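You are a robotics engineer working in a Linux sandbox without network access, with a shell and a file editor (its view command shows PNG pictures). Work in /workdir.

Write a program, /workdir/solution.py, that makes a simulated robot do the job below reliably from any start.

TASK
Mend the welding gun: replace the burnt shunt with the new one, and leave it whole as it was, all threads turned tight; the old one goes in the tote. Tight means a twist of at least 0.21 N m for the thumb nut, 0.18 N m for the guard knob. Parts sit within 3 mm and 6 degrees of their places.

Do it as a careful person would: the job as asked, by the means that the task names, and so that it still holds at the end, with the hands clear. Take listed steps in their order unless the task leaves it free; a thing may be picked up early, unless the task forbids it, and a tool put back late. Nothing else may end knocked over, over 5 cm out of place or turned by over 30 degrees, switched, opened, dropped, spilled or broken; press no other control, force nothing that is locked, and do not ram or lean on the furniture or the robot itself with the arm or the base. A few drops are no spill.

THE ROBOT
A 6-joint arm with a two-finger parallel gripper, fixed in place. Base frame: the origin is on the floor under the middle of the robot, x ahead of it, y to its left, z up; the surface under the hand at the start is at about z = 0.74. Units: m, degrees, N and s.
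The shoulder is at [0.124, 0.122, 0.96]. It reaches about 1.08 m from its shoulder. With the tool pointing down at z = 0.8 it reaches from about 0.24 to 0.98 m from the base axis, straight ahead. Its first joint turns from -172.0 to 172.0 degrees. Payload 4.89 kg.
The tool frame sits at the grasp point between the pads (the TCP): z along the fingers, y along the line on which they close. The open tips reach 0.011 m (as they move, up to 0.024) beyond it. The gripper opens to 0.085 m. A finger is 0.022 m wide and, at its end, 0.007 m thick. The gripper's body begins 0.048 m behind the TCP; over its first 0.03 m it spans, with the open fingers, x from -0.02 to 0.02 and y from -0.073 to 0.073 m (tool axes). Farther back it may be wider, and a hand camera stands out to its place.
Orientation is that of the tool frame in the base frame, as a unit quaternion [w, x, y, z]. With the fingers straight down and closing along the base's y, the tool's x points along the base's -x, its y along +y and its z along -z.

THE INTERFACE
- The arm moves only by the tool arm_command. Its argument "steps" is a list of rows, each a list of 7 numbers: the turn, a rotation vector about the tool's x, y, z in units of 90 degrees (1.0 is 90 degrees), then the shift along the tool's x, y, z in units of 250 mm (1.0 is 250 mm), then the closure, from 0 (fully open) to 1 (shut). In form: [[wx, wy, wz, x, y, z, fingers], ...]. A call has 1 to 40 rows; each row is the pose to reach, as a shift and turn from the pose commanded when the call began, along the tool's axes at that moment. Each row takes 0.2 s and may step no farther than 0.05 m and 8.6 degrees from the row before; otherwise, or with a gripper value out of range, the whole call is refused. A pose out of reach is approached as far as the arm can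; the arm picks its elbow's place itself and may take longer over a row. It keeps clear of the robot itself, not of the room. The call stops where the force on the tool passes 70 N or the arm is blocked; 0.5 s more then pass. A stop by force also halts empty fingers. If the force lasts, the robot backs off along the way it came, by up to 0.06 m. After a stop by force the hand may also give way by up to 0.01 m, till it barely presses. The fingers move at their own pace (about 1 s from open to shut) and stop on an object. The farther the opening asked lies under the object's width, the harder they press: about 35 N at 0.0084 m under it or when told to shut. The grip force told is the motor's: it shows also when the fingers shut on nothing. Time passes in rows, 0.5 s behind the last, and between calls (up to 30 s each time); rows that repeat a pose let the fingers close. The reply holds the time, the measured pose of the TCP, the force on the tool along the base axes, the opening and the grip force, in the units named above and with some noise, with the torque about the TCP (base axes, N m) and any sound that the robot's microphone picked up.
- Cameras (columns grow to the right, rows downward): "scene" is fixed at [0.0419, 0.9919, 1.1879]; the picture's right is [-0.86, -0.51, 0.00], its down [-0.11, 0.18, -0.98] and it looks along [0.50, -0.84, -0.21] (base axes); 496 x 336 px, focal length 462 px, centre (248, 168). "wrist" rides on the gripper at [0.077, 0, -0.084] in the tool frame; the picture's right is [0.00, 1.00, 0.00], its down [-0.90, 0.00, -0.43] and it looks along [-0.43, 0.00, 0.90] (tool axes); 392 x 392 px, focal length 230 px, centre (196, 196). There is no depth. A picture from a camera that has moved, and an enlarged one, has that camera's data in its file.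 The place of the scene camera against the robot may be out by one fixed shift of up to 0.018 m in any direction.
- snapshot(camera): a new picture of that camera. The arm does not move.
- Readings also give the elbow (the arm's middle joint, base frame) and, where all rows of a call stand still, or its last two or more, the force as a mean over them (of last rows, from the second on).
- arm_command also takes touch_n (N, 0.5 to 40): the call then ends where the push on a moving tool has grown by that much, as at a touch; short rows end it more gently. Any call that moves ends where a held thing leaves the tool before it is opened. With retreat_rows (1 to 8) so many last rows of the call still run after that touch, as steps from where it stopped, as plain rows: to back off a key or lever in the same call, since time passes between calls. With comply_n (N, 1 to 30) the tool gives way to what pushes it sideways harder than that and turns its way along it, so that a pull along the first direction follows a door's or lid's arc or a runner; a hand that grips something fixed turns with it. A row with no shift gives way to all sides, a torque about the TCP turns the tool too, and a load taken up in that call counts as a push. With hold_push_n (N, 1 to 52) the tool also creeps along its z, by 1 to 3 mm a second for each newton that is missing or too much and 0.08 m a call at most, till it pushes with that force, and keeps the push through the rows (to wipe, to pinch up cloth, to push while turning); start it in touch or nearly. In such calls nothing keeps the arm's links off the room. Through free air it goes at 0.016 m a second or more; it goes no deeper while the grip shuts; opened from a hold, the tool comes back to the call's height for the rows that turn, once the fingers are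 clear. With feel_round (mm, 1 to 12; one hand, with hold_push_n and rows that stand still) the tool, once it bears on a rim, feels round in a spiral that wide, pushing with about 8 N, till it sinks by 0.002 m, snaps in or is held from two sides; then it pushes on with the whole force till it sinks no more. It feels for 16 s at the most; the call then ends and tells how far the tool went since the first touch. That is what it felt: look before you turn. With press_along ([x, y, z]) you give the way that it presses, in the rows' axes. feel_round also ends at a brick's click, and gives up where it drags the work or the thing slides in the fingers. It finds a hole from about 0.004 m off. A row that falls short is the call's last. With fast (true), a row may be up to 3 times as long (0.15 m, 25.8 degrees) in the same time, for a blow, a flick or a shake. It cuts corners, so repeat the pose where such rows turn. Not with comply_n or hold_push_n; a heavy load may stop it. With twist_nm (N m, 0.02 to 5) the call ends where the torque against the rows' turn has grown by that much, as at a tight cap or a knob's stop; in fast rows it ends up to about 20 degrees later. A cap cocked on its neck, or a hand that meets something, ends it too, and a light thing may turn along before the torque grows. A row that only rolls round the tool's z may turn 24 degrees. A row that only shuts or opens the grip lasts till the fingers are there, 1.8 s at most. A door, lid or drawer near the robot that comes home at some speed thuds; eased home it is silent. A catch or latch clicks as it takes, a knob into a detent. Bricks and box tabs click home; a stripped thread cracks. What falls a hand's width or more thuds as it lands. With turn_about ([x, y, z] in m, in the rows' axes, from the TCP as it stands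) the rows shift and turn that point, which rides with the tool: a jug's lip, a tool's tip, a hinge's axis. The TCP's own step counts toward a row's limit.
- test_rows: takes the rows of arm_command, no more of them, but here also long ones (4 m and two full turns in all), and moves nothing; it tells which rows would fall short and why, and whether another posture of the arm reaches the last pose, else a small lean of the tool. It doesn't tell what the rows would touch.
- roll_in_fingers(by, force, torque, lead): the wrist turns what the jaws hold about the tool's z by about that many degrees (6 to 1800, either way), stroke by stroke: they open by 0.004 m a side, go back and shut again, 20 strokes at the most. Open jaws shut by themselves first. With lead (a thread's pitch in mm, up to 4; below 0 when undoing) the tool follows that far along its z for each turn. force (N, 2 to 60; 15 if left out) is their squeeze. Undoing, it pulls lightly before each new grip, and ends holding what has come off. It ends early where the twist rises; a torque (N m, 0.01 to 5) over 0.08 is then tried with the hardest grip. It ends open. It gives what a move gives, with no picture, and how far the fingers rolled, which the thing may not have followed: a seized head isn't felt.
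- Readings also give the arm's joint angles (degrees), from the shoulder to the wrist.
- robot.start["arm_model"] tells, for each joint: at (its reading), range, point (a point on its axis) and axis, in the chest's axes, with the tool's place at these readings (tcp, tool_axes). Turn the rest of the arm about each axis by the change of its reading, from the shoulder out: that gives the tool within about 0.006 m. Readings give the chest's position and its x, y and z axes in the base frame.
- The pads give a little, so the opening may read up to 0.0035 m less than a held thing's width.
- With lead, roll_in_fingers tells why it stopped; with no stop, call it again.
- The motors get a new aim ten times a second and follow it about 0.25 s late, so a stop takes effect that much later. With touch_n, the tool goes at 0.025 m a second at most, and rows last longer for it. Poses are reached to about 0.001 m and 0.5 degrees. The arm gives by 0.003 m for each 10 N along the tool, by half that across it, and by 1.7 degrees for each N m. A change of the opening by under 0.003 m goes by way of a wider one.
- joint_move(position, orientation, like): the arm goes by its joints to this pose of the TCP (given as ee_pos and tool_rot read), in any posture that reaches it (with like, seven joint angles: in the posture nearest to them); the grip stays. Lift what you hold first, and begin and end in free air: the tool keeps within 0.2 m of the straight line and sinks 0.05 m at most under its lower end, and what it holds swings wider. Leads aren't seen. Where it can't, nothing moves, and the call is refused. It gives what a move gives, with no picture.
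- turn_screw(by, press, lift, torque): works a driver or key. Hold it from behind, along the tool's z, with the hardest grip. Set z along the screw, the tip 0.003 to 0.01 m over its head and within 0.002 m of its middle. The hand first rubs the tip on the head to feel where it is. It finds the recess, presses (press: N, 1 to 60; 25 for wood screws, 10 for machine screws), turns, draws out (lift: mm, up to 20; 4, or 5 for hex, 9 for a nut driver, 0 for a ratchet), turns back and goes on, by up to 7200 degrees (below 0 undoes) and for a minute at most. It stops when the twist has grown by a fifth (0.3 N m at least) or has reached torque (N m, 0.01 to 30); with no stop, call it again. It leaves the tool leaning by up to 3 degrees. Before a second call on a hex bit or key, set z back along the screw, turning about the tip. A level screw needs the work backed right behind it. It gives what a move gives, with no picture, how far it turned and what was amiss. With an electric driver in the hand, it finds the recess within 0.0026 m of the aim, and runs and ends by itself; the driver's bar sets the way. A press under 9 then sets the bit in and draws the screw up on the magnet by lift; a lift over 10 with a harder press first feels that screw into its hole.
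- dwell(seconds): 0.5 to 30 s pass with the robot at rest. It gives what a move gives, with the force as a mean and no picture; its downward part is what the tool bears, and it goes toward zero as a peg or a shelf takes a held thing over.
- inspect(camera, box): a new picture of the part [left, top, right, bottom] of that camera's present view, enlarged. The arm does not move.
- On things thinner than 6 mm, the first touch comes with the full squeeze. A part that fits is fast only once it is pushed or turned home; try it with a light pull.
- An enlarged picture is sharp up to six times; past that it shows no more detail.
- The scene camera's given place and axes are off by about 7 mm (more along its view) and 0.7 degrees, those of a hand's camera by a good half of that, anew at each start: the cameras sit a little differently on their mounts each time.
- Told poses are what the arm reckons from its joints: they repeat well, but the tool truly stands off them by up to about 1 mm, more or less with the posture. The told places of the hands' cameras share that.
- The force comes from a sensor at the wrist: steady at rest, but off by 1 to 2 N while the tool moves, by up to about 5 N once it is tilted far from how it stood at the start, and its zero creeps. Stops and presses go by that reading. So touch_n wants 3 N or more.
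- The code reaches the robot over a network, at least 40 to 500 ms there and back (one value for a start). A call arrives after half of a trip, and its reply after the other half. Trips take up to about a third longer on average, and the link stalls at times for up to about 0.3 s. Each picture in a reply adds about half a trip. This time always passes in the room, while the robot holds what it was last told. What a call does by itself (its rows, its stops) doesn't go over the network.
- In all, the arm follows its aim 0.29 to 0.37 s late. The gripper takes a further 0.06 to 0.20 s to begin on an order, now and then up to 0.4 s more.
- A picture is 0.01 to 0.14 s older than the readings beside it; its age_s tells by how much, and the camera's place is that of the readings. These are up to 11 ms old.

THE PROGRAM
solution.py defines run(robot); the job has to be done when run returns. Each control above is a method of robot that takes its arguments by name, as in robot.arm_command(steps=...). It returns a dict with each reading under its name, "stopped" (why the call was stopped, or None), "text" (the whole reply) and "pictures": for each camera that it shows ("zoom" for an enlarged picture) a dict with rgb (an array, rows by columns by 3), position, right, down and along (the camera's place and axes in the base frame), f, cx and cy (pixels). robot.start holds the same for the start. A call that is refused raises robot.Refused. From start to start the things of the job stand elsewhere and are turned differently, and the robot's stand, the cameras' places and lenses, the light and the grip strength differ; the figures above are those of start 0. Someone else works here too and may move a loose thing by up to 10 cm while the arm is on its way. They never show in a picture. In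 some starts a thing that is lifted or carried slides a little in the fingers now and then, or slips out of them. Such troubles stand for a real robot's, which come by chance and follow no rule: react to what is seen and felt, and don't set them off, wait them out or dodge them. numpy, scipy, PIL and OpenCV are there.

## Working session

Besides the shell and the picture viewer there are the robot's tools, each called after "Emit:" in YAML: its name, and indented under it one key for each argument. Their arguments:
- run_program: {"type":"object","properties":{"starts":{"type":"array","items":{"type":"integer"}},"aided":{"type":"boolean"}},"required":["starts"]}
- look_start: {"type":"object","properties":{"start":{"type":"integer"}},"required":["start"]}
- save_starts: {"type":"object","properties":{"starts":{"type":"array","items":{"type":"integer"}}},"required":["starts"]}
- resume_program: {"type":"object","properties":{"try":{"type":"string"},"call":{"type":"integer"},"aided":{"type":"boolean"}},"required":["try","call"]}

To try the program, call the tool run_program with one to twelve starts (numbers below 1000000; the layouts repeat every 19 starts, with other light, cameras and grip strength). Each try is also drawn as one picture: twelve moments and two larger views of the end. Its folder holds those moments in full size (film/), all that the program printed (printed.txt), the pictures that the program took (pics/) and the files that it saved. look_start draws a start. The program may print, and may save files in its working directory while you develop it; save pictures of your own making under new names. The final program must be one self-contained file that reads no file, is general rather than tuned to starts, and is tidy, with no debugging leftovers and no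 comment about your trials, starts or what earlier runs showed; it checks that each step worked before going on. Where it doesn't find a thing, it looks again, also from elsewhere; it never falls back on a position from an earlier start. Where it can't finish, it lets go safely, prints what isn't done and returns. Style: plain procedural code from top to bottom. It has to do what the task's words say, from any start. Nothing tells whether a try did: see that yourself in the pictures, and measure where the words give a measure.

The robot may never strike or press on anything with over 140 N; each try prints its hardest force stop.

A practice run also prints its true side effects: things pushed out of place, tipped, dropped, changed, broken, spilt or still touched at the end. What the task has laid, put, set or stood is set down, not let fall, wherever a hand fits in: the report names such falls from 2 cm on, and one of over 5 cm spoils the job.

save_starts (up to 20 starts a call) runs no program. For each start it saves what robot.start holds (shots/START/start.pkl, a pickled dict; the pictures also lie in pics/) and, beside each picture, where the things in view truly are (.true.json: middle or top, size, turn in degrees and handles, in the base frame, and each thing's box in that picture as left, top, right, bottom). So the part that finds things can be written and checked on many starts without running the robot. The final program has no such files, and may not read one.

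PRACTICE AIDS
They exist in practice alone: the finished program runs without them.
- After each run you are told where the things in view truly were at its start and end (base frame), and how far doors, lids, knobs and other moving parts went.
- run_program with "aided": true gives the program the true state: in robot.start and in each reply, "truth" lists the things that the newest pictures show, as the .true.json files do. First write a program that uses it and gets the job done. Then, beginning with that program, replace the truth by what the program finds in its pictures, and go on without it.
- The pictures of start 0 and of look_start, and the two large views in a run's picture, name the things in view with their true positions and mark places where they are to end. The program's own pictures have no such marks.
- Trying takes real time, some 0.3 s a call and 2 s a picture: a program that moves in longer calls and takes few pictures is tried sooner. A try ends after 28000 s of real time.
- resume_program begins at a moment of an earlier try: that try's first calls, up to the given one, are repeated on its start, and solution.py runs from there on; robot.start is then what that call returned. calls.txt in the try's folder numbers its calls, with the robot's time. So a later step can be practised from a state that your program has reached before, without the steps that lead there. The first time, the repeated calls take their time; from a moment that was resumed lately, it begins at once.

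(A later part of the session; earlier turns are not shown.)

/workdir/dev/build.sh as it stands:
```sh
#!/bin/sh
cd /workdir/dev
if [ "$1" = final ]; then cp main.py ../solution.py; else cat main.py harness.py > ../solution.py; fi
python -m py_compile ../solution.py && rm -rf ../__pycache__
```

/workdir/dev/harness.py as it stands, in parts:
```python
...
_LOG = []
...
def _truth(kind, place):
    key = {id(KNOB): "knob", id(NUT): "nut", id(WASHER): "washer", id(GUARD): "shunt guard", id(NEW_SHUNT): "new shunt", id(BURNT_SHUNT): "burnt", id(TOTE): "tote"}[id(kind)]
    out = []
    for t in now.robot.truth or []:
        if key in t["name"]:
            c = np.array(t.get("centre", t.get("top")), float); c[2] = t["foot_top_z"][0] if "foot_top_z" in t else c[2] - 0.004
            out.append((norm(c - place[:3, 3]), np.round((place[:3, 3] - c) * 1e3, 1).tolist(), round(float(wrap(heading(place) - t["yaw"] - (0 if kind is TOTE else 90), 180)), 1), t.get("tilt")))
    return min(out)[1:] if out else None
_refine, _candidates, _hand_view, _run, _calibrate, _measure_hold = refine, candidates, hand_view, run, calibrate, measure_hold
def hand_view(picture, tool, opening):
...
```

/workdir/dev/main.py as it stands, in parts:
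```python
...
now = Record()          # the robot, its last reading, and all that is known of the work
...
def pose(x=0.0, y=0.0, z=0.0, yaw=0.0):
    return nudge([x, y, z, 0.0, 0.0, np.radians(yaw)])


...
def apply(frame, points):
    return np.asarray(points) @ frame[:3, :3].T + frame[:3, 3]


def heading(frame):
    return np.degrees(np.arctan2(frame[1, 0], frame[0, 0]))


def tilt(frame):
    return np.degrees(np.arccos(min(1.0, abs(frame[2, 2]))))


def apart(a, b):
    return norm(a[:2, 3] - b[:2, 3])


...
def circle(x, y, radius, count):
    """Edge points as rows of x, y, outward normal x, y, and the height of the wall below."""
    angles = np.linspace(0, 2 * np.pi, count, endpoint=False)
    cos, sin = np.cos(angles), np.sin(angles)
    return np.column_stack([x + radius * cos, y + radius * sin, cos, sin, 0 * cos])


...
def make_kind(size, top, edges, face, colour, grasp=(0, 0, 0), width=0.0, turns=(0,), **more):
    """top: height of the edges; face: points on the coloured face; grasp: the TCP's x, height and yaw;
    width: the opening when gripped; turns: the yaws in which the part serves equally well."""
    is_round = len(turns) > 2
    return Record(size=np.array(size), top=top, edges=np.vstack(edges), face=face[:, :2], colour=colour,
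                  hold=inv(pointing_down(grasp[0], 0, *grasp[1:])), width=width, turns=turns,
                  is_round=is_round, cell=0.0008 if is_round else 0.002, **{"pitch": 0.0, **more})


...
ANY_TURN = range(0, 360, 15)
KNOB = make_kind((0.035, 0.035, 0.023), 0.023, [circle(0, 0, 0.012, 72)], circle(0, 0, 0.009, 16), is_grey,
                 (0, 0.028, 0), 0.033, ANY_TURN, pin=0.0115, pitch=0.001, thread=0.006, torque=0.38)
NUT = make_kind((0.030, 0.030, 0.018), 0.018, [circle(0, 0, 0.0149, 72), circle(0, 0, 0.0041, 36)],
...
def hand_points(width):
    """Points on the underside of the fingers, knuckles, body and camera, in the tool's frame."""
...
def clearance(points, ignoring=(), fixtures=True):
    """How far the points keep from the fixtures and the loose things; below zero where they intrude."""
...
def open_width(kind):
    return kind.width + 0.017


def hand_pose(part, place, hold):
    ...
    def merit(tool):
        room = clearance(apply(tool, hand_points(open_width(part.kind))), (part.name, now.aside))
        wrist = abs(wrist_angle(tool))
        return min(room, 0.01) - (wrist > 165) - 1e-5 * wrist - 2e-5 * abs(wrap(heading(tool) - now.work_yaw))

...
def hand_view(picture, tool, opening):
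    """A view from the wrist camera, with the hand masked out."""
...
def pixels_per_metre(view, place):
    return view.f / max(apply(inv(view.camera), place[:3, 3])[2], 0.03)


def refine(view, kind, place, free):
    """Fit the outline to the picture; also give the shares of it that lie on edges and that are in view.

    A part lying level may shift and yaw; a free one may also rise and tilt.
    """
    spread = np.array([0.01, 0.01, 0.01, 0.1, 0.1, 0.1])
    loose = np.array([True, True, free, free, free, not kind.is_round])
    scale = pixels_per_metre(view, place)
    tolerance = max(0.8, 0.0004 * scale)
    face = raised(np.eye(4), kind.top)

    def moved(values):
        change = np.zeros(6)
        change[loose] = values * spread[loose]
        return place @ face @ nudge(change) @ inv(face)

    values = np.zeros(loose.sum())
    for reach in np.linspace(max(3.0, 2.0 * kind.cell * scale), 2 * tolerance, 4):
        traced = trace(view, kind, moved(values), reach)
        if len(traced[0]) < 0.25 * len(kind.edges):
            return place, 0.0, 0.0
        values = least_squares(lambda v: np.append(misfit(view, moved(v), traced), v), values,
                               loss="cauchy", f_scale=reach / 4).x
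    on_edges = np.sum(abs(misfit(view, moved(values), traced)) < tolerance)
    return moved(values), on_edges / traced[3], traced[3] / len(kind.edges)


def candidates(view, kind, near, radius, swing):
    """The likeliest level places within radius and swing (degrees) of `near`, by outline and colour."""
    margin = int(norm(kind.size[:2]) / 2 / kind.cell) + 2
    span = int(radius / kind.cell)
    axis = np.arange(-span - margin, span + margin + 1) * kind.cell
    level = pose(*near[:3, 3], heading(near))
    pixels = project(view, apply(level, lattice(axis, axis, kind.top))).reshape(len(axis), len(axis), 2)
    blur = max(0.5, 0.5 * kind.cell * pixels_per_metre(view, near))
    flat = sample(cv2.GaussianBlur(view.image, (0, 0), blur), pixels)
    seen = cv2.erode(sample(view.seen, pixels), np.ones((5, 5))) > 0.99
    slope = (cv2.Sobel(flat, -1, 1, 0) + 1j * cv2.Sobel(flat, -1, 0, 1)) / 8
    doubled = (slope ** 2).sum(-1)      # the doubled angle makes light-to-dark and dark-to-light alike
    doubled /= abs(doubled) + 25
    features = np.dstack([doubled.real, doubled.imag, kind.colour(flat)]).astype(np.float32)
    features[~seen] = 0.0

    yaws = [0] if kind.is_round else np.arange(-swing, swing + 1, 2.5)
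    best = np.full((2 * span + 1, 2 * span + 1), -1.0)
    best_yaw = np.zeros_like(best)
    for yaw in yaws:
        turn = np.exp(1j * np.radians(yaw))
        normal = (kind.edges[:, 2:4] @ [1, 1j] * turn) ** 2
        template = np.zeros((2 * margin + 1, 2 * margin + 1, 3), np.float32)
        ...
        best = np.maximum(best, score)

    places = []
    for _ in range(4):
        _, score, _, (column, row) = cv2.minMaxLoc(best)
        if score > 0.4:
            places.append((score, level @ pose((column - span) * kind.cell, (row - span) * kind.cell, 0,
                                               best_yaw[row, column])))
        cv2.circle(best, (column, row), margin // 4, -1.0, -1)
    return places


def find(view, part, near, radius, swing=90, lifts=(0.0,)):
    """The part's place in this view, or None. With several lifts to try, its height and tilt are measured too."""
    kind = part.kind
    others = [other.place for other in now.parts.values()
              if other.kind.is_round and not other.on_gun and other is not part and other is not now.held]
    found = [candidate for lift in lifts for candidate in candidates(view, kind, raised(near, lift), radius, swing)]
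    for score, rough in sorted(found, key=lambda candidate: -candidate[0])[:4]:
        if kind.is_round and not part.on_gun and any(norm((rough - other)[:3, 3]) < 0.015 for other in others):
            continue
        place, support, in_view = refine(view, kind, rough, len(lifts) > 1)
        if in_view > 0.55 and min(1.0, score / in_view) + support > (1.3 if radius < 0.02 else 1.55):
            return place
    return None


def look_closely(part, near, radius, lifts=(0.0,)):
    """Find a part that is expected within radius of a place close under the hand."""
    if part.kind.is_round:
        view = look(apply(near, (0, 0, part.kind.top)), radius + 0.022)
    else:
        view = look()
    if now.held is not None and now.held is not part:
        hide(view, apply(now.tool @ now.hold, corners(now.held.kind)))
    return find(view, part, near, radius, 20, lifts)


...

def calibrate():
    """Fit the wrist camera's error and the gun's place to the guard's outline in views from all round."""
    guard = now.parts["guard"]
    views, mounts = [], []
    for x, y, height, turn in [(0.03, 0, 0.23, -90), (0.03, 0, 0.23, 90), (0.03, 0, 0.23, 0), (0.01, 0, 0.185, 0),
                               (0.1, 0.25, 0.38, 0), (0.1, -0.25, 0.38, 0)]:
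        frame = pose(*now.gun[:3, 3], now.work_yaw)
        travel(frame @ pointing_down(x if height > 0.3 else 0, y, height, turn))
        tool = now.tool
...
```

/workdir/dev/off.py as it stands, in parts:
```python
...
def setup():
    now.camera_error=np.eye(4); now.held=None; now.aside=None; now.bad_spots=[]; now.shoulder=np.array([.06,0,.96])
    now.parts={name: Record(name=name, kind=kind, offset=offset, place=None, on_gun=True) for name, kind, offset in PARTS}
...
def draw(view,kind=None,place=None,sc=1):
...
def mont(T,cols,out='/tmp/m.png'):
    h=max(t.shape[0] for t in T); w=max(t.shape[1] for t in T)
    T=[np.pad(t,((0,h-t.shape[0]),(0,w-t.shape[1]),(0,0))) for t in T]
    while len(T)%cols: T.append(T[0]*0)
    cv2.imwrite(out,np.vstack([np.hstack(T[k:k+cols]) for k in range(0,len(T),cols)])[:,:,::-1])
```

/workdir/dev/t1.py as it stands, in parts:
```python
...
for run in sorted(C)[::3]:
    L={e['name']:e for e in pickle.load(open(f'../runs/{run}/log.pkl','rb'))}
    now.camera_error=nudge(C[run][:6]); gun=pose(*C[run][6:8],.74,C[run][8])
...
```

```bash
cd /workdir/dev; head -52 ../runs/014_start0/printed.txt | cut -c1-200; cat > show.py <<'E'
# show.py run cols scale idx...
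import sys
from off import *
setup(); run=glob.glob(f'/workdir/runs/{sys.argv[1]}*')[0]; L=pickle.load(open(run+'/log.pkl','rb')); T=[]
idx=[]
for a in sys.argv[4:]:
    idx+= list(range(int(a.split('-')[0]),min(len(L),int(a.split('-')[1])+1))) if '-' in a else [int(a)]
sc=float(sys.argv[3])
for i in idx:
    e=L[i]; now.camera_error=e['error']; v=hand_view(e['pic'],e['tool'],e['opening']); v.seen[:]=1
    im=draw(v,getattr(M,e['fits'][0][0]),e['fits'][0][1],sc) if e['fits'] else draw(v,sc=sc)
    im=im.copy(); cv2.putText(im,f"@{i} #{e['n']}",(3,12),0,0.45,(0,255,0)); T.append(im)
mont(T,int(sys.argv[2]))
E
python show.py 014 5 1 0-9
```

```text
   #2 t2 arm_6  p[0.5599, 0.0384, 1.0998] h-176.1 tl0.1 j7 -15.1 F[0.2, 0.38, -0.09] Tz0.01 o0.0852 
   @0 GUARD free=False scores[0.84, 0.5, 0.48] sup0.85 vis1.00 at[0.611, -0.0049, 0.828] h-0.4 tl0.0 err([1.0, -4.9, 0.0], -0.4, 0)
   #4 t5 arm_1  p[0.56, 0.0384, 1.0998] h-176.1 tl0.1 j7 -15.0 F[0.22, -0.67, -0.13] Tz0.01 o0.0087 
   #5 t7 arm_4  p[0.5658, -0.0047, 1.0997] h179.5 tl0.3 j7 -15.4 F[-0.26, -0.46, 0.08] Tz0.01 o0.0087 
   #6 t9 arm_7  p[0.5655, -0.0045, 0.9205] h179.5 tl0.3 j7 -15.3 F[0.44, -0.16, -0.21] Tz0.01 o0.0087 
   #7 t14 arm_35 {'touch_n': 4} p[0.5655, -0.0042, 0.8853] h179.5 tl0.3 j7 -15.3 F[-0.2, 0.0, 0.8] Tz0.02 o0.0087 stopped in row 20: the force on the tool changed by as much as was asked; the commande
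   #8 t15 arm_3  p[0.5654, -0.0044, 0.9143] h179.5 tl0.3 j7 -15.3 F[-0.23, -0.15, -0.04] Tz-0.02 o0.0087 
   #9 t17 arm_1  p[0.5654, -0.0043, 0.9143] h179.5 tl0.3 j7 -15.3 F[0.16, -0.13, -0.32] Tz-0.02 o0.0849 
   #10 t19 arm_4  p[0.5657, -0.0047, 0.9702] h179.5 tl0.3 j7 -15.4 F[-0.44, -0.06, 0.05] Tz-0.01 o0.0852 
   #11 t22 arm_14  p[0.611, -0.0044, 0.9705] h90.0 tl0.4 j7 75.3 F[-0.29, -0.28, 0.05] Tz0.0 o0.0849 
   #12 t24 arm_3  p[0.6114, -0.0054, 0.9694] h89.5 tl0.2 j7 75.9 F[-0.31, 0.09, 0.11] Tz0.01 o0.0849 
   #14 t29 arm_22  p[0.6107, -0.0056, 0.9703] h-114.1 tl0.1 j7 -80.6 F[-0.13, -0.23, 0.01] Tz0.01 o0.0852 
   #15 t31 arm_5  p[0.6115, -0.005, 0.9702] h-90.2 tl0.5 j7 -104.3 F[-0.32, -0.19, 0.21] Tz-0.01 o0.0849 
   #16 t32 arm_3  p[0.6107, -0.0056, 0.9701] h-90.2 tl0.2 j7 -104.5 F[-0.19, 0.03, 0.27] Tz-0.01 o0.0849 
   #18 t36 arm_14  p[0.6104, -0.0049, 0.9701] h179.5 tl0.4 j7 -14.2 F[0.03, -0.24, 0.08] Tz0.01 o0.0849 
   #19 t38 arm_3  p[0.6104, -0.0048, 0.9701] h179.5 tl0.4 j7 -14.0 F[-0.16, -0.27, 0.13] Tz0.01 o0.0849 
   #21 t40 arm_4  p[0.6106, -0.0051, 0.9252] h179.7 tl0.2 j7 -14.2 F[0.39, -0.12, 0.01] Tz0.02 o0.0849 
   #23 t42 arm_7  p[0.6113, -0.0047, 1.1196] h179.7 tl0.2 j7 -14.1 F[-0.57, 0.31, 0.6] Tz-0.02 o0.0852 
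   #24 t44 arm_9  p[0.5093, -0.2548, 1.1204] h179.5 tl0.0 j7 -44.2 F[-0.24, -0.36, 0.33] Tz-0.02 o0.0849 
   #25 t46 arm_3  p[0.5094, -0.2546, 1.1203] h179.5 tl0.1 j7 -44.1 F[-0.01, 0.18, 0.13] Tz-0.01 o0.0849 
   #27 t50 arm_15  p[0.5116, 0.2464, 1.1211] h179.5 tl0.0 j7 13.9 F[-0.04, 0.38, 0.26] Tz0.0 o0.0849 
   #28 t51 arm_3  p[0.5122, 0.2453, 1.1198] h179.5 tl0.0 j7 13.8 F[0.19, -0.25, 0.07] Tz0.0 o0.0849 
   CAL [ 6.1  1.4 -0.5] [ 0.29 -0.08 -0.32] gun [6.103e-01 6.000e-04 7.401e-01] -0.0 ([0.3, 0.6, 0.1], -0.0, 0)
   @6 TOTE free=False scores[0.91, 0.68, 0.58] sup0.84 vis0.90 at[0.664, -0.3916, 0.7401] h-84.4 tl0.0 err([-1.0, 3.4, 0.1], 0.6, None)
   @6 TOTE free=False scores[0.49] sup0.61 vis1.00 at[0.5809, 0.0764, 0.7401] h-88.9 tl0.0 err([-84.1, 471.4, 0.1], -3.9, None)
   @6 NEW_SHUNT free=False scores[0.59, 0.58, 0.57] sup0.35 vis1.00 at[0.6285, -0.1742, 0.7401] h2.0 tl0.0 err([-109.5, -412.2, 0.1], 68.0, 0)
   @6 NEW_SHUNT free=False scores[] sup0.48 vis0.99 at[0.7199, -0.3704, 0.7401] h-83.9 tl0.0 err([-18.1, -608.4, 0.1], -17.9, 0)
   @6 NEW_SHUNT free=False scores[] sup0.35 vis1.00 at[0.6968, 0.0949, 0.7401] h-64.9 tl0.0 err([-41.2, -143.1, 0.1], 1.1, 0)
   @6 NEW_SHUNT free=False scores[] sup0.56 vis1.00 at[0.6679, 0.0894, 0.7401] h-91.0 tl0.0 err([-70.1, -148.6, 0.1], -25.0, 0)
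   @6 NEW_SHUNT free=False scores[0.9, 0.59, 0.49] sup0.79 vis1.00 at[0.7388, 0.2389, 0.7401] h-66.2 tl0.0 err([0.8, 0.9, 0.1], -0.2, 0)
Done: find the gun, the tote and the new shunt.
   #30 t64 arm_1  p[0.5122, 0.2453, 1.1198] h179.5 tl0.0 j7 13.8 F[0.0, -0.27, 0.19] Tz0.01 o0.0501 
   #31 t67 arm_10  p[0.6126, -0.0513, 1.1192] h120.3 tl0.4 j7 40.3 F[0.09, -0.55, 0.21] Tz0.01 o0.0501 
   #32 t69 arm_8  p[0.6099, -0.0518, 0.9167] h120.3 tl0.3 j7 40.5 F[0.51, -0.25, 0.02] Tz0.01 o0.0501 
   @7 KNOB free=False scores[0.57, 0.54, 0.49] sup0.25 vis1.00 at[0.6128, -0.0547, 0.8611] h180.0 tl0.0 err([2.8, -2.7, 0.1], -0.0, 0)
   @7 KNOB free=False scores[] sup0.28 vis1.00 at[0.6042, -0.0492, 0.8611] h180.0 tl0.0 err([-5.8, 2.8, 0.1], -0.0, 0)
   @7 KNOB free=False scores[] sup0.33 vis1.00 at[0.6095, -0.0422, 0.8611] h180.0 tl0.0 err([-0.5, 9.8, 0.1], -0.0, 0)
   @7 KNOB free=False scores[] sup0.18 vis1.00 at[0.615, -0.0483, 0.8611] h180.0 tl0.0 err([5.0, 3.7, 0.1], -0.0, 0)
Trying again: the knob is not seen on the gun.
   #34 t71 arm_3  p[0.6109, -0.0522, 0.916] h119.7 tl0.3 j7 41.0 F[-0.22, 0.18, 0.06] Tz0.0 o0.0501 
   @8 KNOB free=False scores[0.58, 0.54, 0.5] sup0.26 vis1.00 at[0.6134, -0.0552, 0.8611] h180.0 tl0.0 err([3.4, -3.2, 0.1], -0.0, 0)
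   @8 KNOB free=False scores[] sup0.24 vis1.00 at[0.6043, -0.0488, 0.8611] h180.0 tl0.0 err([-5.7, 3.2, 0.1], -0.0, 0)
   @8 KNOB free=False scores[] sup0.35 vis1.00 at[0.6095, -0.0422, 0.8611] h180.0 tl0.0 err([-0.5, 9.8, 0.1], -0.0, 0)
   @8 KNOB free=False scores[] sup0.19 vis1.00 at[0.615, -0.0485, 0.8611] h180.0 tl0.0 err([5.0, 3.5, 0.1], -0.0, 0)
Trying again: the knob is not seen on the gun.
   #36 t72 arm_3  p[0.6109, -0.0522, 0.9168] h119.7 tl0.2 j7 40.8 F[0.01, 0.27, 0.13] Tz-0.01 o0.0501 
   @9 KNOB free=False scores[0.6, 0.53, 0.5] sup0.26 vis1.00 at[0.6133, -0.055, 0.8611] h180.0 tl0.0 err([3.3, -3.0, 0.1], -0.0, 0)
   @9 KNOB free=False scores[] sup0.31 vis1.00 at[0.6045, -0.0497, 0.8611] h180.0 tl0.0 err([-5.5, 2.3, 0.1], -0.0, 0)
   @9 KNOB free=False scores[] sup0.32 vis1.00 at[0.6077, -0.0424, 0.8611] h180.0 tl0.0 err([-2.3, 9.6, 0.1], -0.0, 0)
   @9 KNOB free=False scores[] sup0.00 vis0.00 at[0.6175, -0.0474, 0.8611] h180.0 tl0.0 err([7.5, 4.6, 0.1], -0.0, 0)
Trying again: the knob is not seen on the gun.
   #38 t74 arm_3  p[0.6102, -0.0515, 0.9168] h120.3 tl0.5 j7 40.2 F[-0.09, -0.36, 0.05] Tz0.0 o0.0501 
```

View /tmp/m.png

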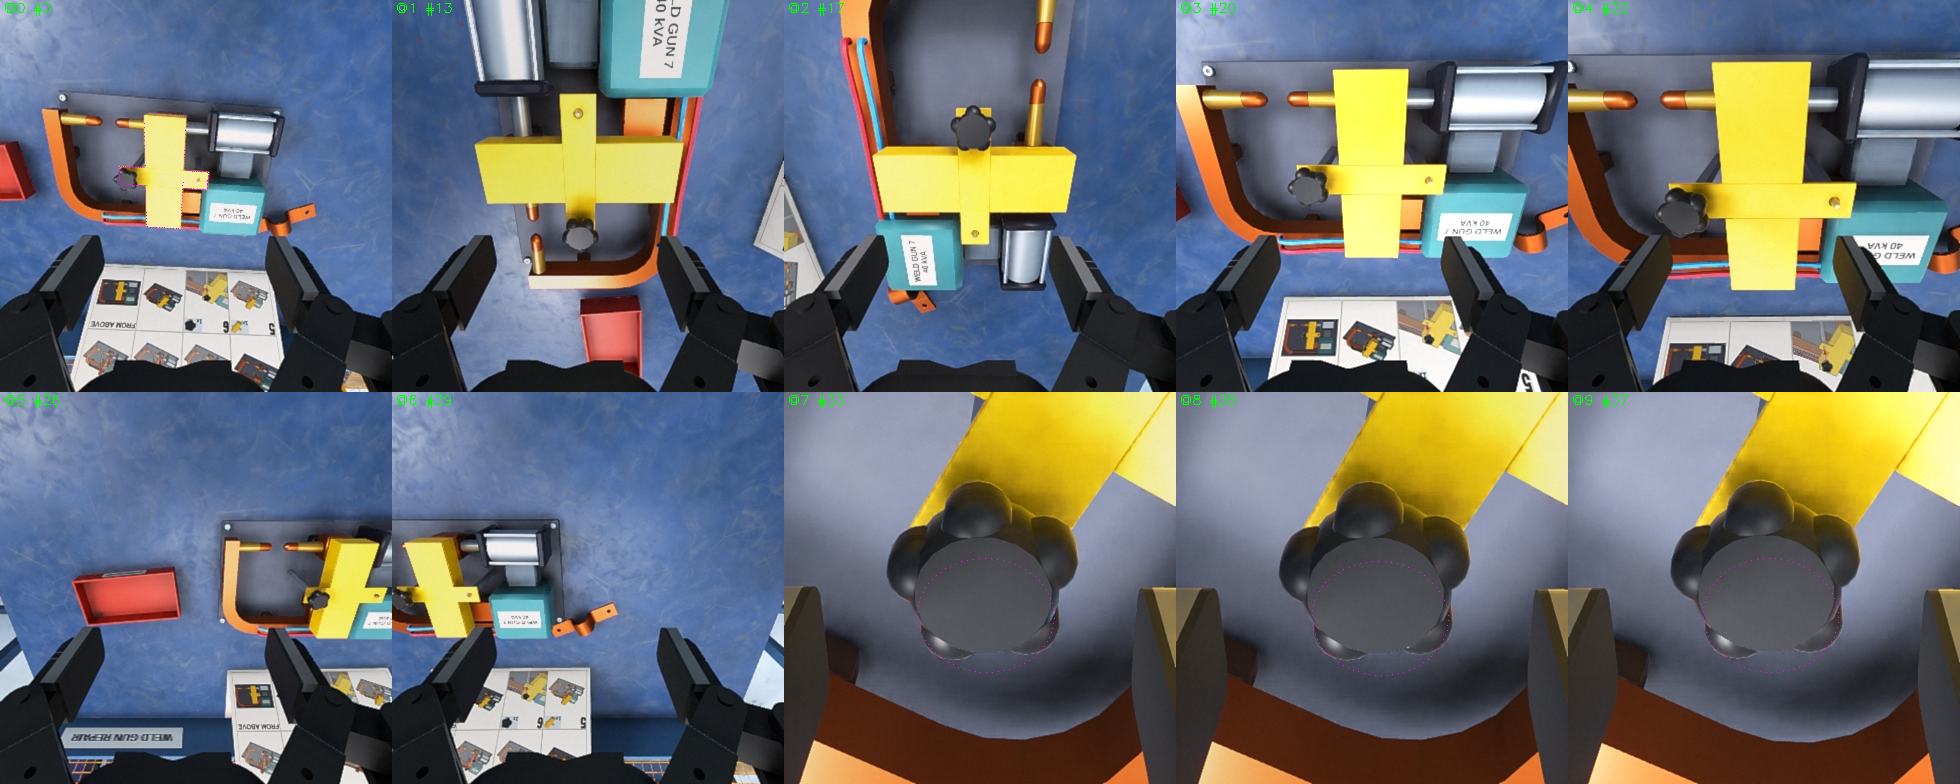

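```bash
cd /workdir/dev; python - <<'E'
s=open('main.py').read()
s=s.replace('''    doubled /= abs(doubled) + 25
    features = np.dstack([doubled.real, doubled.imag, kind.colour(flat)]).astype(np.float32)
''','''    smooth = 1 / (1 + abs(doubled) / kind.rough ** 2)
    doubled /= abs(doubled) + (1 + 0.025 * flat.mean(-1)) ** 2
    features = np.dstack([doubled.real, doubled.imag, kind.colour(flat) * smooth]).astype(np.float32)
''')
s=s.replace('**{"pitch": 0.0, **more}','**{"pitch": 0.0, "rough": 100, **more}')
s=s.replace("circle(0, 0, 0.009, 16), is_grey,","circle(0, 0, 0.0095, 32), is_grey,")
s=s.replace("thread=0.006, torque=0.38","thread=0.006, torque=0.38, rough=5")
s=s.replace("margin // 4, -1.0, -1)","3 if kind.is_round else 10, -1.0, -1)")
a=s.index("    for score, rough in sorted(found"); b=s.index("def look_closely")
s=s[:a]+'''    best, best_merit = None, 1.3 if radius < 0.02 else 1.5
    for score, rough in sorted(found, key=lambda candidate: -candidate[0])[:6]:
        if kind.is_round and not part.on_gun and any(norm((rough - other)[:3, 3]) < 0.015 for other in others):
            continue
        place, support, in_view = refine(view, kind, rough, len(lifts) > 1)
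        if in_view > 0.55 and min(1.0, score / in_view) + support > best_merit:
            best, best_merit = place, min(1.0, score / in_view) + support
    return best


'''+s[b:]
s=s.replace('''        room = clearance(apply(tool, hand_points(open_width(part.kind))), (part.name, now.aside))
''','''        room = clearance(apply(tool, hand_points(open_width(part.kind))), (part.name, now.aside),
                         fixtures=apart(place, part.seat) > 0.01)
''')
open('main.py','w').write(s)
h=open('harness.py').read()
a=h.index("_refine, _cand"); b=h.index("def calibrate")
h=h[:a]+'''_refine, _candidates, _hand_view, _run, _calibrate, _measure_hold, _find = refine, candidates, hand_view, run, calibrate, measure_hold, find
def hand_view(picture, tool, opening):
    view = _hand_view(picture, tool, opening); view.index = len(_LOG)
    _LOG.append(dict(n=now.robot.n, pic=picture, tool=tool, opening=opening, error=now.camera_error, truth=now.robot.truth, fits=[], asks=[]))
    return view
def candidates(view, kind, near, radius, swing):
    c = _candidates(view, kind, near, radius, swing); now.scores.update({id(p): s for s, p in c}); now.keep += c; return c
def refine(view, kind, place, free):
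    r = _refine(view, kind, place, free); now.tried.append((now.scores[id(place)], *r)); return r
def find(view, part, near, radius, swing=90, lifts=(0.0,)):
    now.scores, now.tried, now.keep = {}, [], []
    place = _find(view, part, near, radius, swing, lifts)
    name = [k for k, v in globals().items() if v is part.kind and k.isupper()][0]
    _LOG[view.index]["asks"].append((name, near, radius, swing, lifts, place, view.camera, view.seen > 0.5))
    show = [t for t in now.tried if t[1] is place] or now.tried[:1]
    rest = max([min(1, t[0] / max(t[3], .01)) + t[2] for t in now.tried if show and apart(t[1], show[0][1]) > 0.002] + [0])
    for s, p, sup, vis in show:
        _LOG[view.index]["fits"].append((name, p))
        print(f"   @{view.index} {part.name} {'OK' if place is not None else 'NONE'} r{radius:.3f} free={len(lifts) > 1} score{s:.2f} sup{sup:.2f} vis{vis:.2f} merit{min(1, s / max(vis, .01)) + sup:.2f} next{rest:.2f} at{np.round(p[:3, 3], 4).tolist()} h{heading(p):.1f} tl{tilt(p):.1f} err{_truth(part.kind, p)}")
    if not show: print(f"   @{view.index} {part.name} NONE no candidates")
    return place
'''+h[b:]
open('harness.py','w').write(h)
E
python t3.py | head -6
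cat > t6.py <<'E'
from off import *
setup(); L=pickle.load(open('../runs/014_start0/log.pkl','rb')); rng=np.random.default_rng(0)
for gain,blur,noise in ((1,0,0),(.6,0,0),(1.4,0,0),(1,1.2,0),(1,0,4),(.6,1.2,4)):
  for i in (7,3,4,0,1):
    e=L[i]; now.camera_error=L[7]['error']; v=hand_view(e['pic'],e['tool'],e['opening'])
    im=v.image*gain
    if blur: im=cv2.GaussianBlur(im,(0,0),blur)
    v.image=np.clip(im+rng.normal(0,noise,im.shape),0,255).astype('f4')
    near=pose(.61,-.052,.861); c=candidates(v,KNOB,near,.012,20); r=[refine(v,KNOB,p,False) for s,p in c]
    print(gain,blur,noise,i,[(round(s,2),round(float(q[1]),2),np.round((q[0]-near)[:2,3]*1e3,1).tolist()) for (s,p),q in zip(c,r)][:3])
E
python t6.py
```

```text
002 g2z [(0.65, 0.94, 1.0, [0.3, 0.9, 0.0], 0.0), (0.45, 0.32, 1.0, [-0.5, 7.8, 0.0], 0.0), (0.43, 0.15, 1.0, [5.3, -4.1, 0.0], 0.0)]
004 a1 [(0.76, 0.89, 1.0, [-0.6, 0.9, -3.3], 1.5), (0.76, 0.89, 1.0, [-0.5, 0.9, -3.3], 1.5)]
004 a0 [(0.72, 0.82, 1.0, [-1.2, 1.2, -2.4], 1.1), (0.71, 0.82, 1.0, [-1.2, 1.2, -2.4], 1.0)]
004 a3 [(0.78, 0.78, 1.0, [0.4, 1.2, 0.0], 0.0), (0.51, 0.79, 1.0, [0.4, 1.2, 0.0], 0.0), (0.51, 0.79, 1.0, [0.4, 1.2, 0.0], 0.0)]
006 n1_2 [(0.52, 0.71, 0.76, [-1.2, 141.3, 0.0], 0.0), (0.46, 0.32, 1.0, [-9.2, 128.5, 0.0], 0.0), (0.44, 0.33, 1.0, [-9.2, 128.4, 0.0], 0.0)]
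007 n1_2 [(0.5, 0.77, 0.72, [69.5, 140.9, 0.0], 0.0), (0.46, 0.54, 1.0, [50.1, 121.4, 0.0], 0.0), (0.44, 0.56, 1.0, [46.3, 122.7, 0.0], 0.0)]
1 0 0 7 [(0.53, 0.93, [0.3, 0.6]), (0.51, 0.32, [2.1, -2.0]), (0.45, 0.93, [0.3, 0.6])]
1 0 0 3 [(0.61, 0.76, [0.3, 0.6]), (0.45, 0.46, [1.3, 5.5]), (0.45, 0.75, [0.3, 0.6])]
1 0 0 4 [(0.61, 0.76, [0.4, 0.8]), (0.42, 0.31, [-9.2, 4.5]), (0.42, 0.32, [0.5, 6.0])]
1 0 0 0 [(0.53, 0.75, [-0.0, 0.7]), (0.46, 0.74, [-0.1, 0.7]), (0.41, 0.72, [-0.1, 0.6])]
1 0 0 1 [(0.87, 0.92, [0.3, 0.7]), (0.5, 0.92, [0.3, 0.7]), (0.45, 0.92, [0.3, 0.7])]
0.6 0 0 7 [(0.54, 0.85, [0.3, 0.5]), (0.52, 0.31, [2.5, -2.6]), (0.47, 0.85, [0.3, 0.5])]
0.6 0 0 3 [(0.62, 0.74, [0.3, 0.6]), (0.47, 0.4, [1.3, 5.5]), (0.46, 0.75, [0.3, 0.6])]
0.6 0 0 4 [(0.62, 0.72, [0.4, 0.8]), (0.45, 0.32, [-9.7, 5.3]), (0.45, 0.32, [0.7, 6.0])]
0.6 0 0 0 [(0.54, 0.68, [-0.1, 0.7]), (0.48, 0.67, [-0.1, 0.6]), (0.42, 0.51, [0.9, 5.6])]
0.6 0 0 1 [(0.9, 0.92, [0.3, 0.7]), (0.52, 0.92, [0.3, 0.7]), (0.48, 0.92, [0.3, 0.7])]
1.4 0 0 7 [(0.51, 0.96, [0.3, 0.6]), (0.49, 0.33, [3.4, -3.2]), (0.43, 0.96, [0.3, 0.6])]
1.4 0 0 3 [(0.59, 0.75, [0.3, 0.6]), (0.44, 0.46, [1.4, 5.4]), (0.44, 0.76, [0.3, 0.5])]
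1.4 0 0 4 [(0.59, 0.8, [0.4, 0.8]), (0.41, 0.32, [-9.1, 4.5]), (0.4, 0.35, [0.7, 6.0])]
1.4 0 0 0 [(0.52, 0.71, [-0.0, 0.6]), (0.45, 0.74, [-0.1, 0.7]), (0.4, 0.75, [-0.0, 0.7])]
1.4 0 0 1 [(0.75, 0.92, [0.3, 0.7]), (0.47, 0.92, [0.3, 0.7]), (0.41, 0.92, [0.3, 0.7])]
1 1.2 0 7 [(0.53, 0.83, [0.3, 0.5]), (0.51, 0.33, [2.1, -2.3]), (0.44, 0.85, [0.3, 0.5])]
1 1.2 0 3 [(0.56, 0.64, [0.3, 1.0]), (0.49, 0.42, [1.5, 5.5]), (0.44, 0.67, [0.3, 1.0])]
1 1.2 0 4 [(0.6, 0.59, [0.7, 0.9]), (0.45, 0.36, [0.9, 5.9]), (0.43, 0.26, [-8.1, 1.3])]
1 1.2 0 0 [(0.49, 0.51, [-0.4, 0.7]), (0.45, 0.58, [1.1, 5.8]), (0.42, 0.44, [-7.5, 0.8])]
1 1.2 0 1 [(0.78, 0.93, [0.3, 0.6]), (0.69, 0.92, [0.3, 0.6]), (0.62, 0.93, [0.3, 0.6])]
1 0 4 7 [(0.53, 0.94, [0.3, 0.6]), (0.49, 0.42, [3.1, -3.0]), (0.44, 0.36, [4.6, -4.1])]
1 0 4 3 [(0.59, 0.75, [0.3, 0.6]), (0.45, 0.47, [1.6, 5.5]), (0.42, 0.49, [3.2, -5.3])]
1 0 4 4 [(0.6, 0.76, [0.4, 0.8]), (0.41, 0.39, [0.6, 6.0])]
1 0 4 0 [(0.51, 0.75, [-0.1, 0.7]), (0.43, 0.56, [0.7, 5.6])]
1 0 4 1 [(0.84, 0.9, [0.3, 0.7]), (0.5, 0.9, [0.3, 0.7]), (0.44, 0.33, [-3.3, 1.5])]
0.6 1.2 4 7 [(0.53, 0.85, [0.3, 0.5]), (0.51, 0.35, [3.4, -3.1]), (0.45, 0.83, [0.3, 0.5])]
0.6 1.2 4 3 [(0.58, 0.65, [0.3, 0.9]), (0.48, 0.47, [1.6, 5.4]), (0.44, 0.43, [-0.4, -1.0])]
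0.6 1.2 4 4 [(0.57, 0.61, [0.9, 1.0]), (0.47, 0.43, [0.0, 6.1]), (0.43, 0.45, [3.9, 1.9])]
0.6 1.2 4 0 [(0.51, 0.56, [1.4, 5.7]), (0.47, 0.43, [-7.6, 1.0]), (0.46, 0.51, [-0.3, 0.8])]
0.6 1.2 4 1 [(0.82, 0.89, [0.3, 0.6]), (0.7, 0.9, [0.3, 0.6]), (0.58, 0.89, [0.3, 0.6])]
```

```bash
cd /workdir/dev; python - <<'E'
s=open('main.py').read()
a=s.index("def candidates("); b=s.index("def find(")
c=s[a:b].replace("kind.cell","cell")
c=c.replace("    margin = int(","    cell = float(np.clip(1.5 / pixels_per_metre(view, near), *kind.cells))\n    margin = int(")
c=c.replace("3 if kind.is_round else 10, -1.0","5 if kind.is_round else 10, -1.0")
s=s[:a]+c+s[b:]
s=s.replace("cell=0.0008 if is_round else 0.002","cells=(0.0004, 0.001) if is_round else (0.002, 0.002)")
s=s.replace("2.0 * kind.cell * scale","2.0 * kind.cells[1] * scale")
s=s.replace("1.3 if radius < 0.02 else 1.5","1.2 if radius < 0.02 else 1.5")
open('main.py','w').write(s)
E
python t3.py; python t6.py | grep " 7 \| 1 \["; ./build.sh
```

```text
002 g2z [(0.77, 0.96, 1.0, [0.3, 0.9, 0.0], 0.0), (0.46, 0.33, 1.0, [0.5, 9.0, 0.0], 0.0), (0.43, 0.28, 1.0, [0.4, 6.4, 0.0], 0.0)]
004 a1 [(0.88, 0.89, 1.0, [-0.6, 0.9, -3.3], 1.5), (0.83, 0.89, 1.0, [-0.6, 0.9, -3.3], 1.5)]
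004 a0 [(0.72, 0.81, 1.0, [-1.3, 1.2, -2.4], 1.3), (0.71, 0.79, 1.0, [-1.2, 1.2, -2.4], 1.1)]
004 a3 [(0.76, 0.79, 1.0, [0.4, 1.2, 0.0], 0.0), (0.47, 0.38, 1.0, [-13.2, 6.0, 0.0], 0.0), (0.41, 0.36, 1.0, [-0.7, -3.5, 0.0], 0.0)]
006 n1_2 [(0.47, 0.32, 1.0, [-9.2, 128.3, 0.0], 0.0), (0.46, 0.71, 0.76, [-1.2, 141.3, 0.0], 0.0), (0.42, 0.62, 1.0, [-14.5, 122.1, 0.0], 0.0)]
007 n1_2 [(0.46, 0.47, 1.0, [49.8, 121.2, 0.0], 0.0), (0.45, 0.79, 0.72, [69.6, 140.9, 0.0], 0.0), (0.43, 0.56, 1.0, [46.4, 122.7, 0.0], 0.0)]
006 n1_2 [(0.98, 1.0, 1.0, [-0.6, 71.2, 0.0], 0.0), (0.97, 1.0, 1.0, [-0.5, 0.7, 0.0], 0.0), (0.46, 0.43, 1.0, [-9.3, 64.3, 0.0], 0.0)]
007 n1_2 [(0.96, 0.33, 1.0, [5.5, -0.9, 0.0], 0.0), (0.63, 1.0, 1.0, [-3.6, 66.5, 0.0], 0.0), (0.44, 0.31, 1.0, [-0.4, -0.6, 0.0], 0.0)]
006 n1_2 [(0.67, 1.0, 1.0, [3.2, 74.5, 0.0], 0.0), (0.67, 0.99, 1.0, [3.3, 0.4, 0.0], 0.0), (0.63, 0.44, 1.0, [-6.9, 135.0, 0.0], 0.0)]
007 n1_2 [(0.94, 1.0, 1.0, [0.1, 69.5, 0.0], 0.0), (0.64, 0.46, 1.0, [58.1, 128.2, 0.0], 0.0), (0.63, 0.33, 1.0, [9.6, -1.3, 0.0], 0.0)]
006 n0_1 [(0.71, 1.0, 0.63, [-1.2, 1.5, 1.0], 0.3), (0.69, 1.0, 0.63, [-1.2, 1.5, 1.0], 0.3)]
006 n1_1 [(0.82, 1.0, 0.8, [-1.4, 1.2, -3.4], 1.0), (0.78, 1.0, 0.79, [-1.5, 1.2, -3.3], 1.1)]
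007 n0_1 [(0.82, 0.99, 0.82, [0.3, 1.3, -0.2], 0.8), (0.8, 0.99, 0.81, [0.3, 1.3, -0.2], 0.8)]
006 n0_1 [(0.82, 0.87, 1.0, [-0.3, 1.1, 0.0], 0.0), (0.58, 0.42, 1.0, [-3.5, 1.5, 0.0], 0.0), (0.5, 0.86, 1.0, [-0.3, 1.1, 0.0], 0.0)]
005 a3 [(0.94, 0.94, 1.0, [-0.3, 0.4, 0.0], 0.0), (0.42, 0.3, 1.0, [-2.4, -0.5, 0.0], 0.0)]
005 a1 [(0.56, 0.87, 0.65, [-1.0, 1.0, -0.5], 0.2), (0.53, 0.8, 0.65, [-0.2, 1.0, -0.5], 0.1)]
005 a2 [(0.94, 0.39, 1.0, [-26.4, 1.7, 0.0], 0.0), (0.6, 0.31, 1.0, [3.1, 2.0, 0.0], 0.0), (0.51, 0.34, 0.98, [22.4, 2.1, 0.0], 0.0)]
007 w0 [(0.76, 0.87, 1.0, [-0.0, 0.9, 0.0], 0.0)]
1 0 0 7 [(0.63, 0.92, [0.3, 0.6]), (0.52, 0.88, [0.4, 0.5]), (0.48, 0.32, [2.9, -1.4])]
1 0 0 1 [(0.84, 0.92, [0.3, 0.7]), (0.44, 0.38, [4.7, 1.9])]
0.6 0 0 7 [(0.64, 0.85, [0.4, 0.5]), (0.51, 0.85, [0.4, 0.5]), (0.49, 0.28, [2.9, -1.4])]
0.6 0 0 1 [(0.87, 0.92, [0.3, 0.7]), (0.46, 0.39, [4.7, 1.8]), (0.42, 0.31, [-5.6, -5.5])]
1.4 0 0 7 [(0.62, 0.97, [0.3, 0.6]), (0.51, 0.43, [2.1, -1.7]), (0.47, 0.35, [2.9, -1.4])]
1.4 0 0 1 [(0.74, 0.92, [0.3, 0.7])]
1 1.2 0 7 [(0.61, 0.83, [0.3, 0.5]), (0.51, 0.36, [1.6, -0.8]), (0.47, 0.86, [0.3, 0.5])]
1 1.2 0 1 [(0.76, 0.93, [0.3, 0.6]), (0.48, 0.36, [-3.5, 1.3]), (0.45, 0.93, [0.3, 0.6])]
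1 0 4 7 [(0.62, 0.94, [0.3, 0.6]), (0.5, 0.44, [1.9, -1.3]), (0.48, 0.4, [3.6, -2.5])]
1 0 4 1 [(0.82, 0.9, [0.3, 0.7]), (0.45, 0.5, [4.8, 1.5])]
0.6 1.2 4 7 [(0.59, 0.86, [0.3, 0.5]), (0.49, 0.33, [2.9, -1.3]), (0.48, 0.31, [3.6, -3.3])]
0.6 1.2 4 1 [(0.8, 0.89, [0.3, 0.6]), (0.51, 0.39, [-3.4, 1.6]), (0.43, 0.47, [4.8, 1.7])]
```

Emit:
run_program:
  starts: [0]
  aided: true

```text
start 0: the program ran to its end; ended at 508 s after 197 calls; force stops 0; side effects: none; picture: runs/015_start0/film.png
truly, at the start (base frame, m): new shunt middle [0.738, 0.238, 0.761], turned 24.0 degrees; pressure washer middle [0.545, 0.0, 0.821], turned -90.0 degrees; shunt guard middle [0.61, 0.0, 0.844], turned -90.0 degrees; guard knob middle [0.61, -0.052, 0.872], turned -90.0 degrees; burnt shunt middle [0.61, 0.0, 0.831], turned -90.0 degrees; tote top [0.665, -0.395, 0.744], turned -85.0 degrees
truly, at the end (base frame, m): new shunt middle [0.738, 0.238, 0.761], turned 24.0 degrees; pressure washer middle [0.654, -0.021, 0.765], turned -47.0 degrees; pressure washer middle [0.675, 0.0, 0.821], turned -90.0 degrees; shunt guard middle [0.34, -0.139, 0.756], turned -90.0 degrees; thumb nut middle [0.421, 0.121, 0.749], turned 14.0 degrees; thumb nut middle [0.421, 0.241, 0.749], turned 15.0 degrees; guard knob middle [0.421, 0.001, 0.751], turned 22.0 degrees; burnt shunt middle [0.61, 0.0, 0.831], turned -90.0 degrees; tote top [0.665, -0.395, 0.744], turned -85.0 degrees
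e front washer slipped out of the fingers.
   #190 t494 arm_1  p[0.5451, 0.0008, 0.9155] h180.0 tl0.2 j7 -15.8 F[0.09, 0.39, 0.09] Tz-0.01 o0.0477 
   #191 t499 arm_29 {'touch_n': 8} p[0.5456, 0.0009, 0.8233] h180.0 tl0.1 j7 -15.9 F[-0.4, -0.3, 2.2] Tz0.01 o0.0477 stopped in row 21: the force on the tool changed by as much as was asked; the commanded pose now lies on the row's line, as far along as the tool got
Trying again: the hand met something (stopped in row 21: the force on the tool changed by as much as was asked; the commanded pose now lies on the row's line, as far along as the tool got).
   #192 t500 arm_11 {'touch_n': 8} p[0.5456, 0.0011, 0.8233] h180.0 tl0.1 j7 -15.8 F[-0.4, -0.8, 2.2] Tz0.01 o0.0477 stopped in row 3: the force on the tool changed by as much as was asked; the commanded pose now lies on the row's line, as far along as the tool got
Trying again: the hand met something (stopped in row 3: the force on the tool changed by as much as was asked; the commanded pose now lies on the row's line, as far along as the tool got).
   #193 t502 arm_11 {'touch_n': 8} p[0.5456, 0.0012, 0.8233] h180.0 tl0.1 j7 -15.8 F[-0.4, -0.8, 2.2] Tz0.01 o0.0477 stopped in row 3: the force on the tool changed by as much as was asked; the commanded pose now lies on the row's line, as far along as the tool got
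Trying again: the hand met something (stopped in row 3: the force on the tool changed by as much as was asked; the commanded pose now lies on the row's line, as far along as the tool got).
   #194 t503 arm_11 {'touch_n': 8} p[0.5455, 0.0013, 0.8232] h180.0 tl0.1 j7 -15.9 F[-0.3, -1.1, 2.0] Tz0.01 o0.0477 stopped in row 3: the force on the tool changed by as much as was asked; the commanded pose now lies on the row's line, as far along as the tool got
Stopped: the hand met something (stopped in row 3: the force on the tool changed by as much as was asked; the commanded pose now lies on the row's line, as far along as the tool got). Not done: take off the front washer; take off the rear washer; lay the burnt shunt in the tote; fit the new shunt; fit the rear washer; fit the front washer; fit the rear nut; fit the front nut; fit the guard; fit the knob.
   #195 t505 arm_5  p[0.5451, 0.0015, 0.9142] h180.0 tl0.1 j7 -15.9 F[-0.63, 0.5, 0.62] Tz0.0 o0.0477 
   #196 t507 arm_6  p[0.5455, 0.0009, 1.0394] h180.0 tl0.1 j7 -15.9 F[-0.45, 0.38, 0.86] Tz-0.01 o0.0477 
   #197 t508 arm_3  p[0.5611, 0.0003, 1.0401] h180.0 tl0.1 j7 -15.5 F[0.1, 0.01, 0.56] Tz0.0 o0.0477
```

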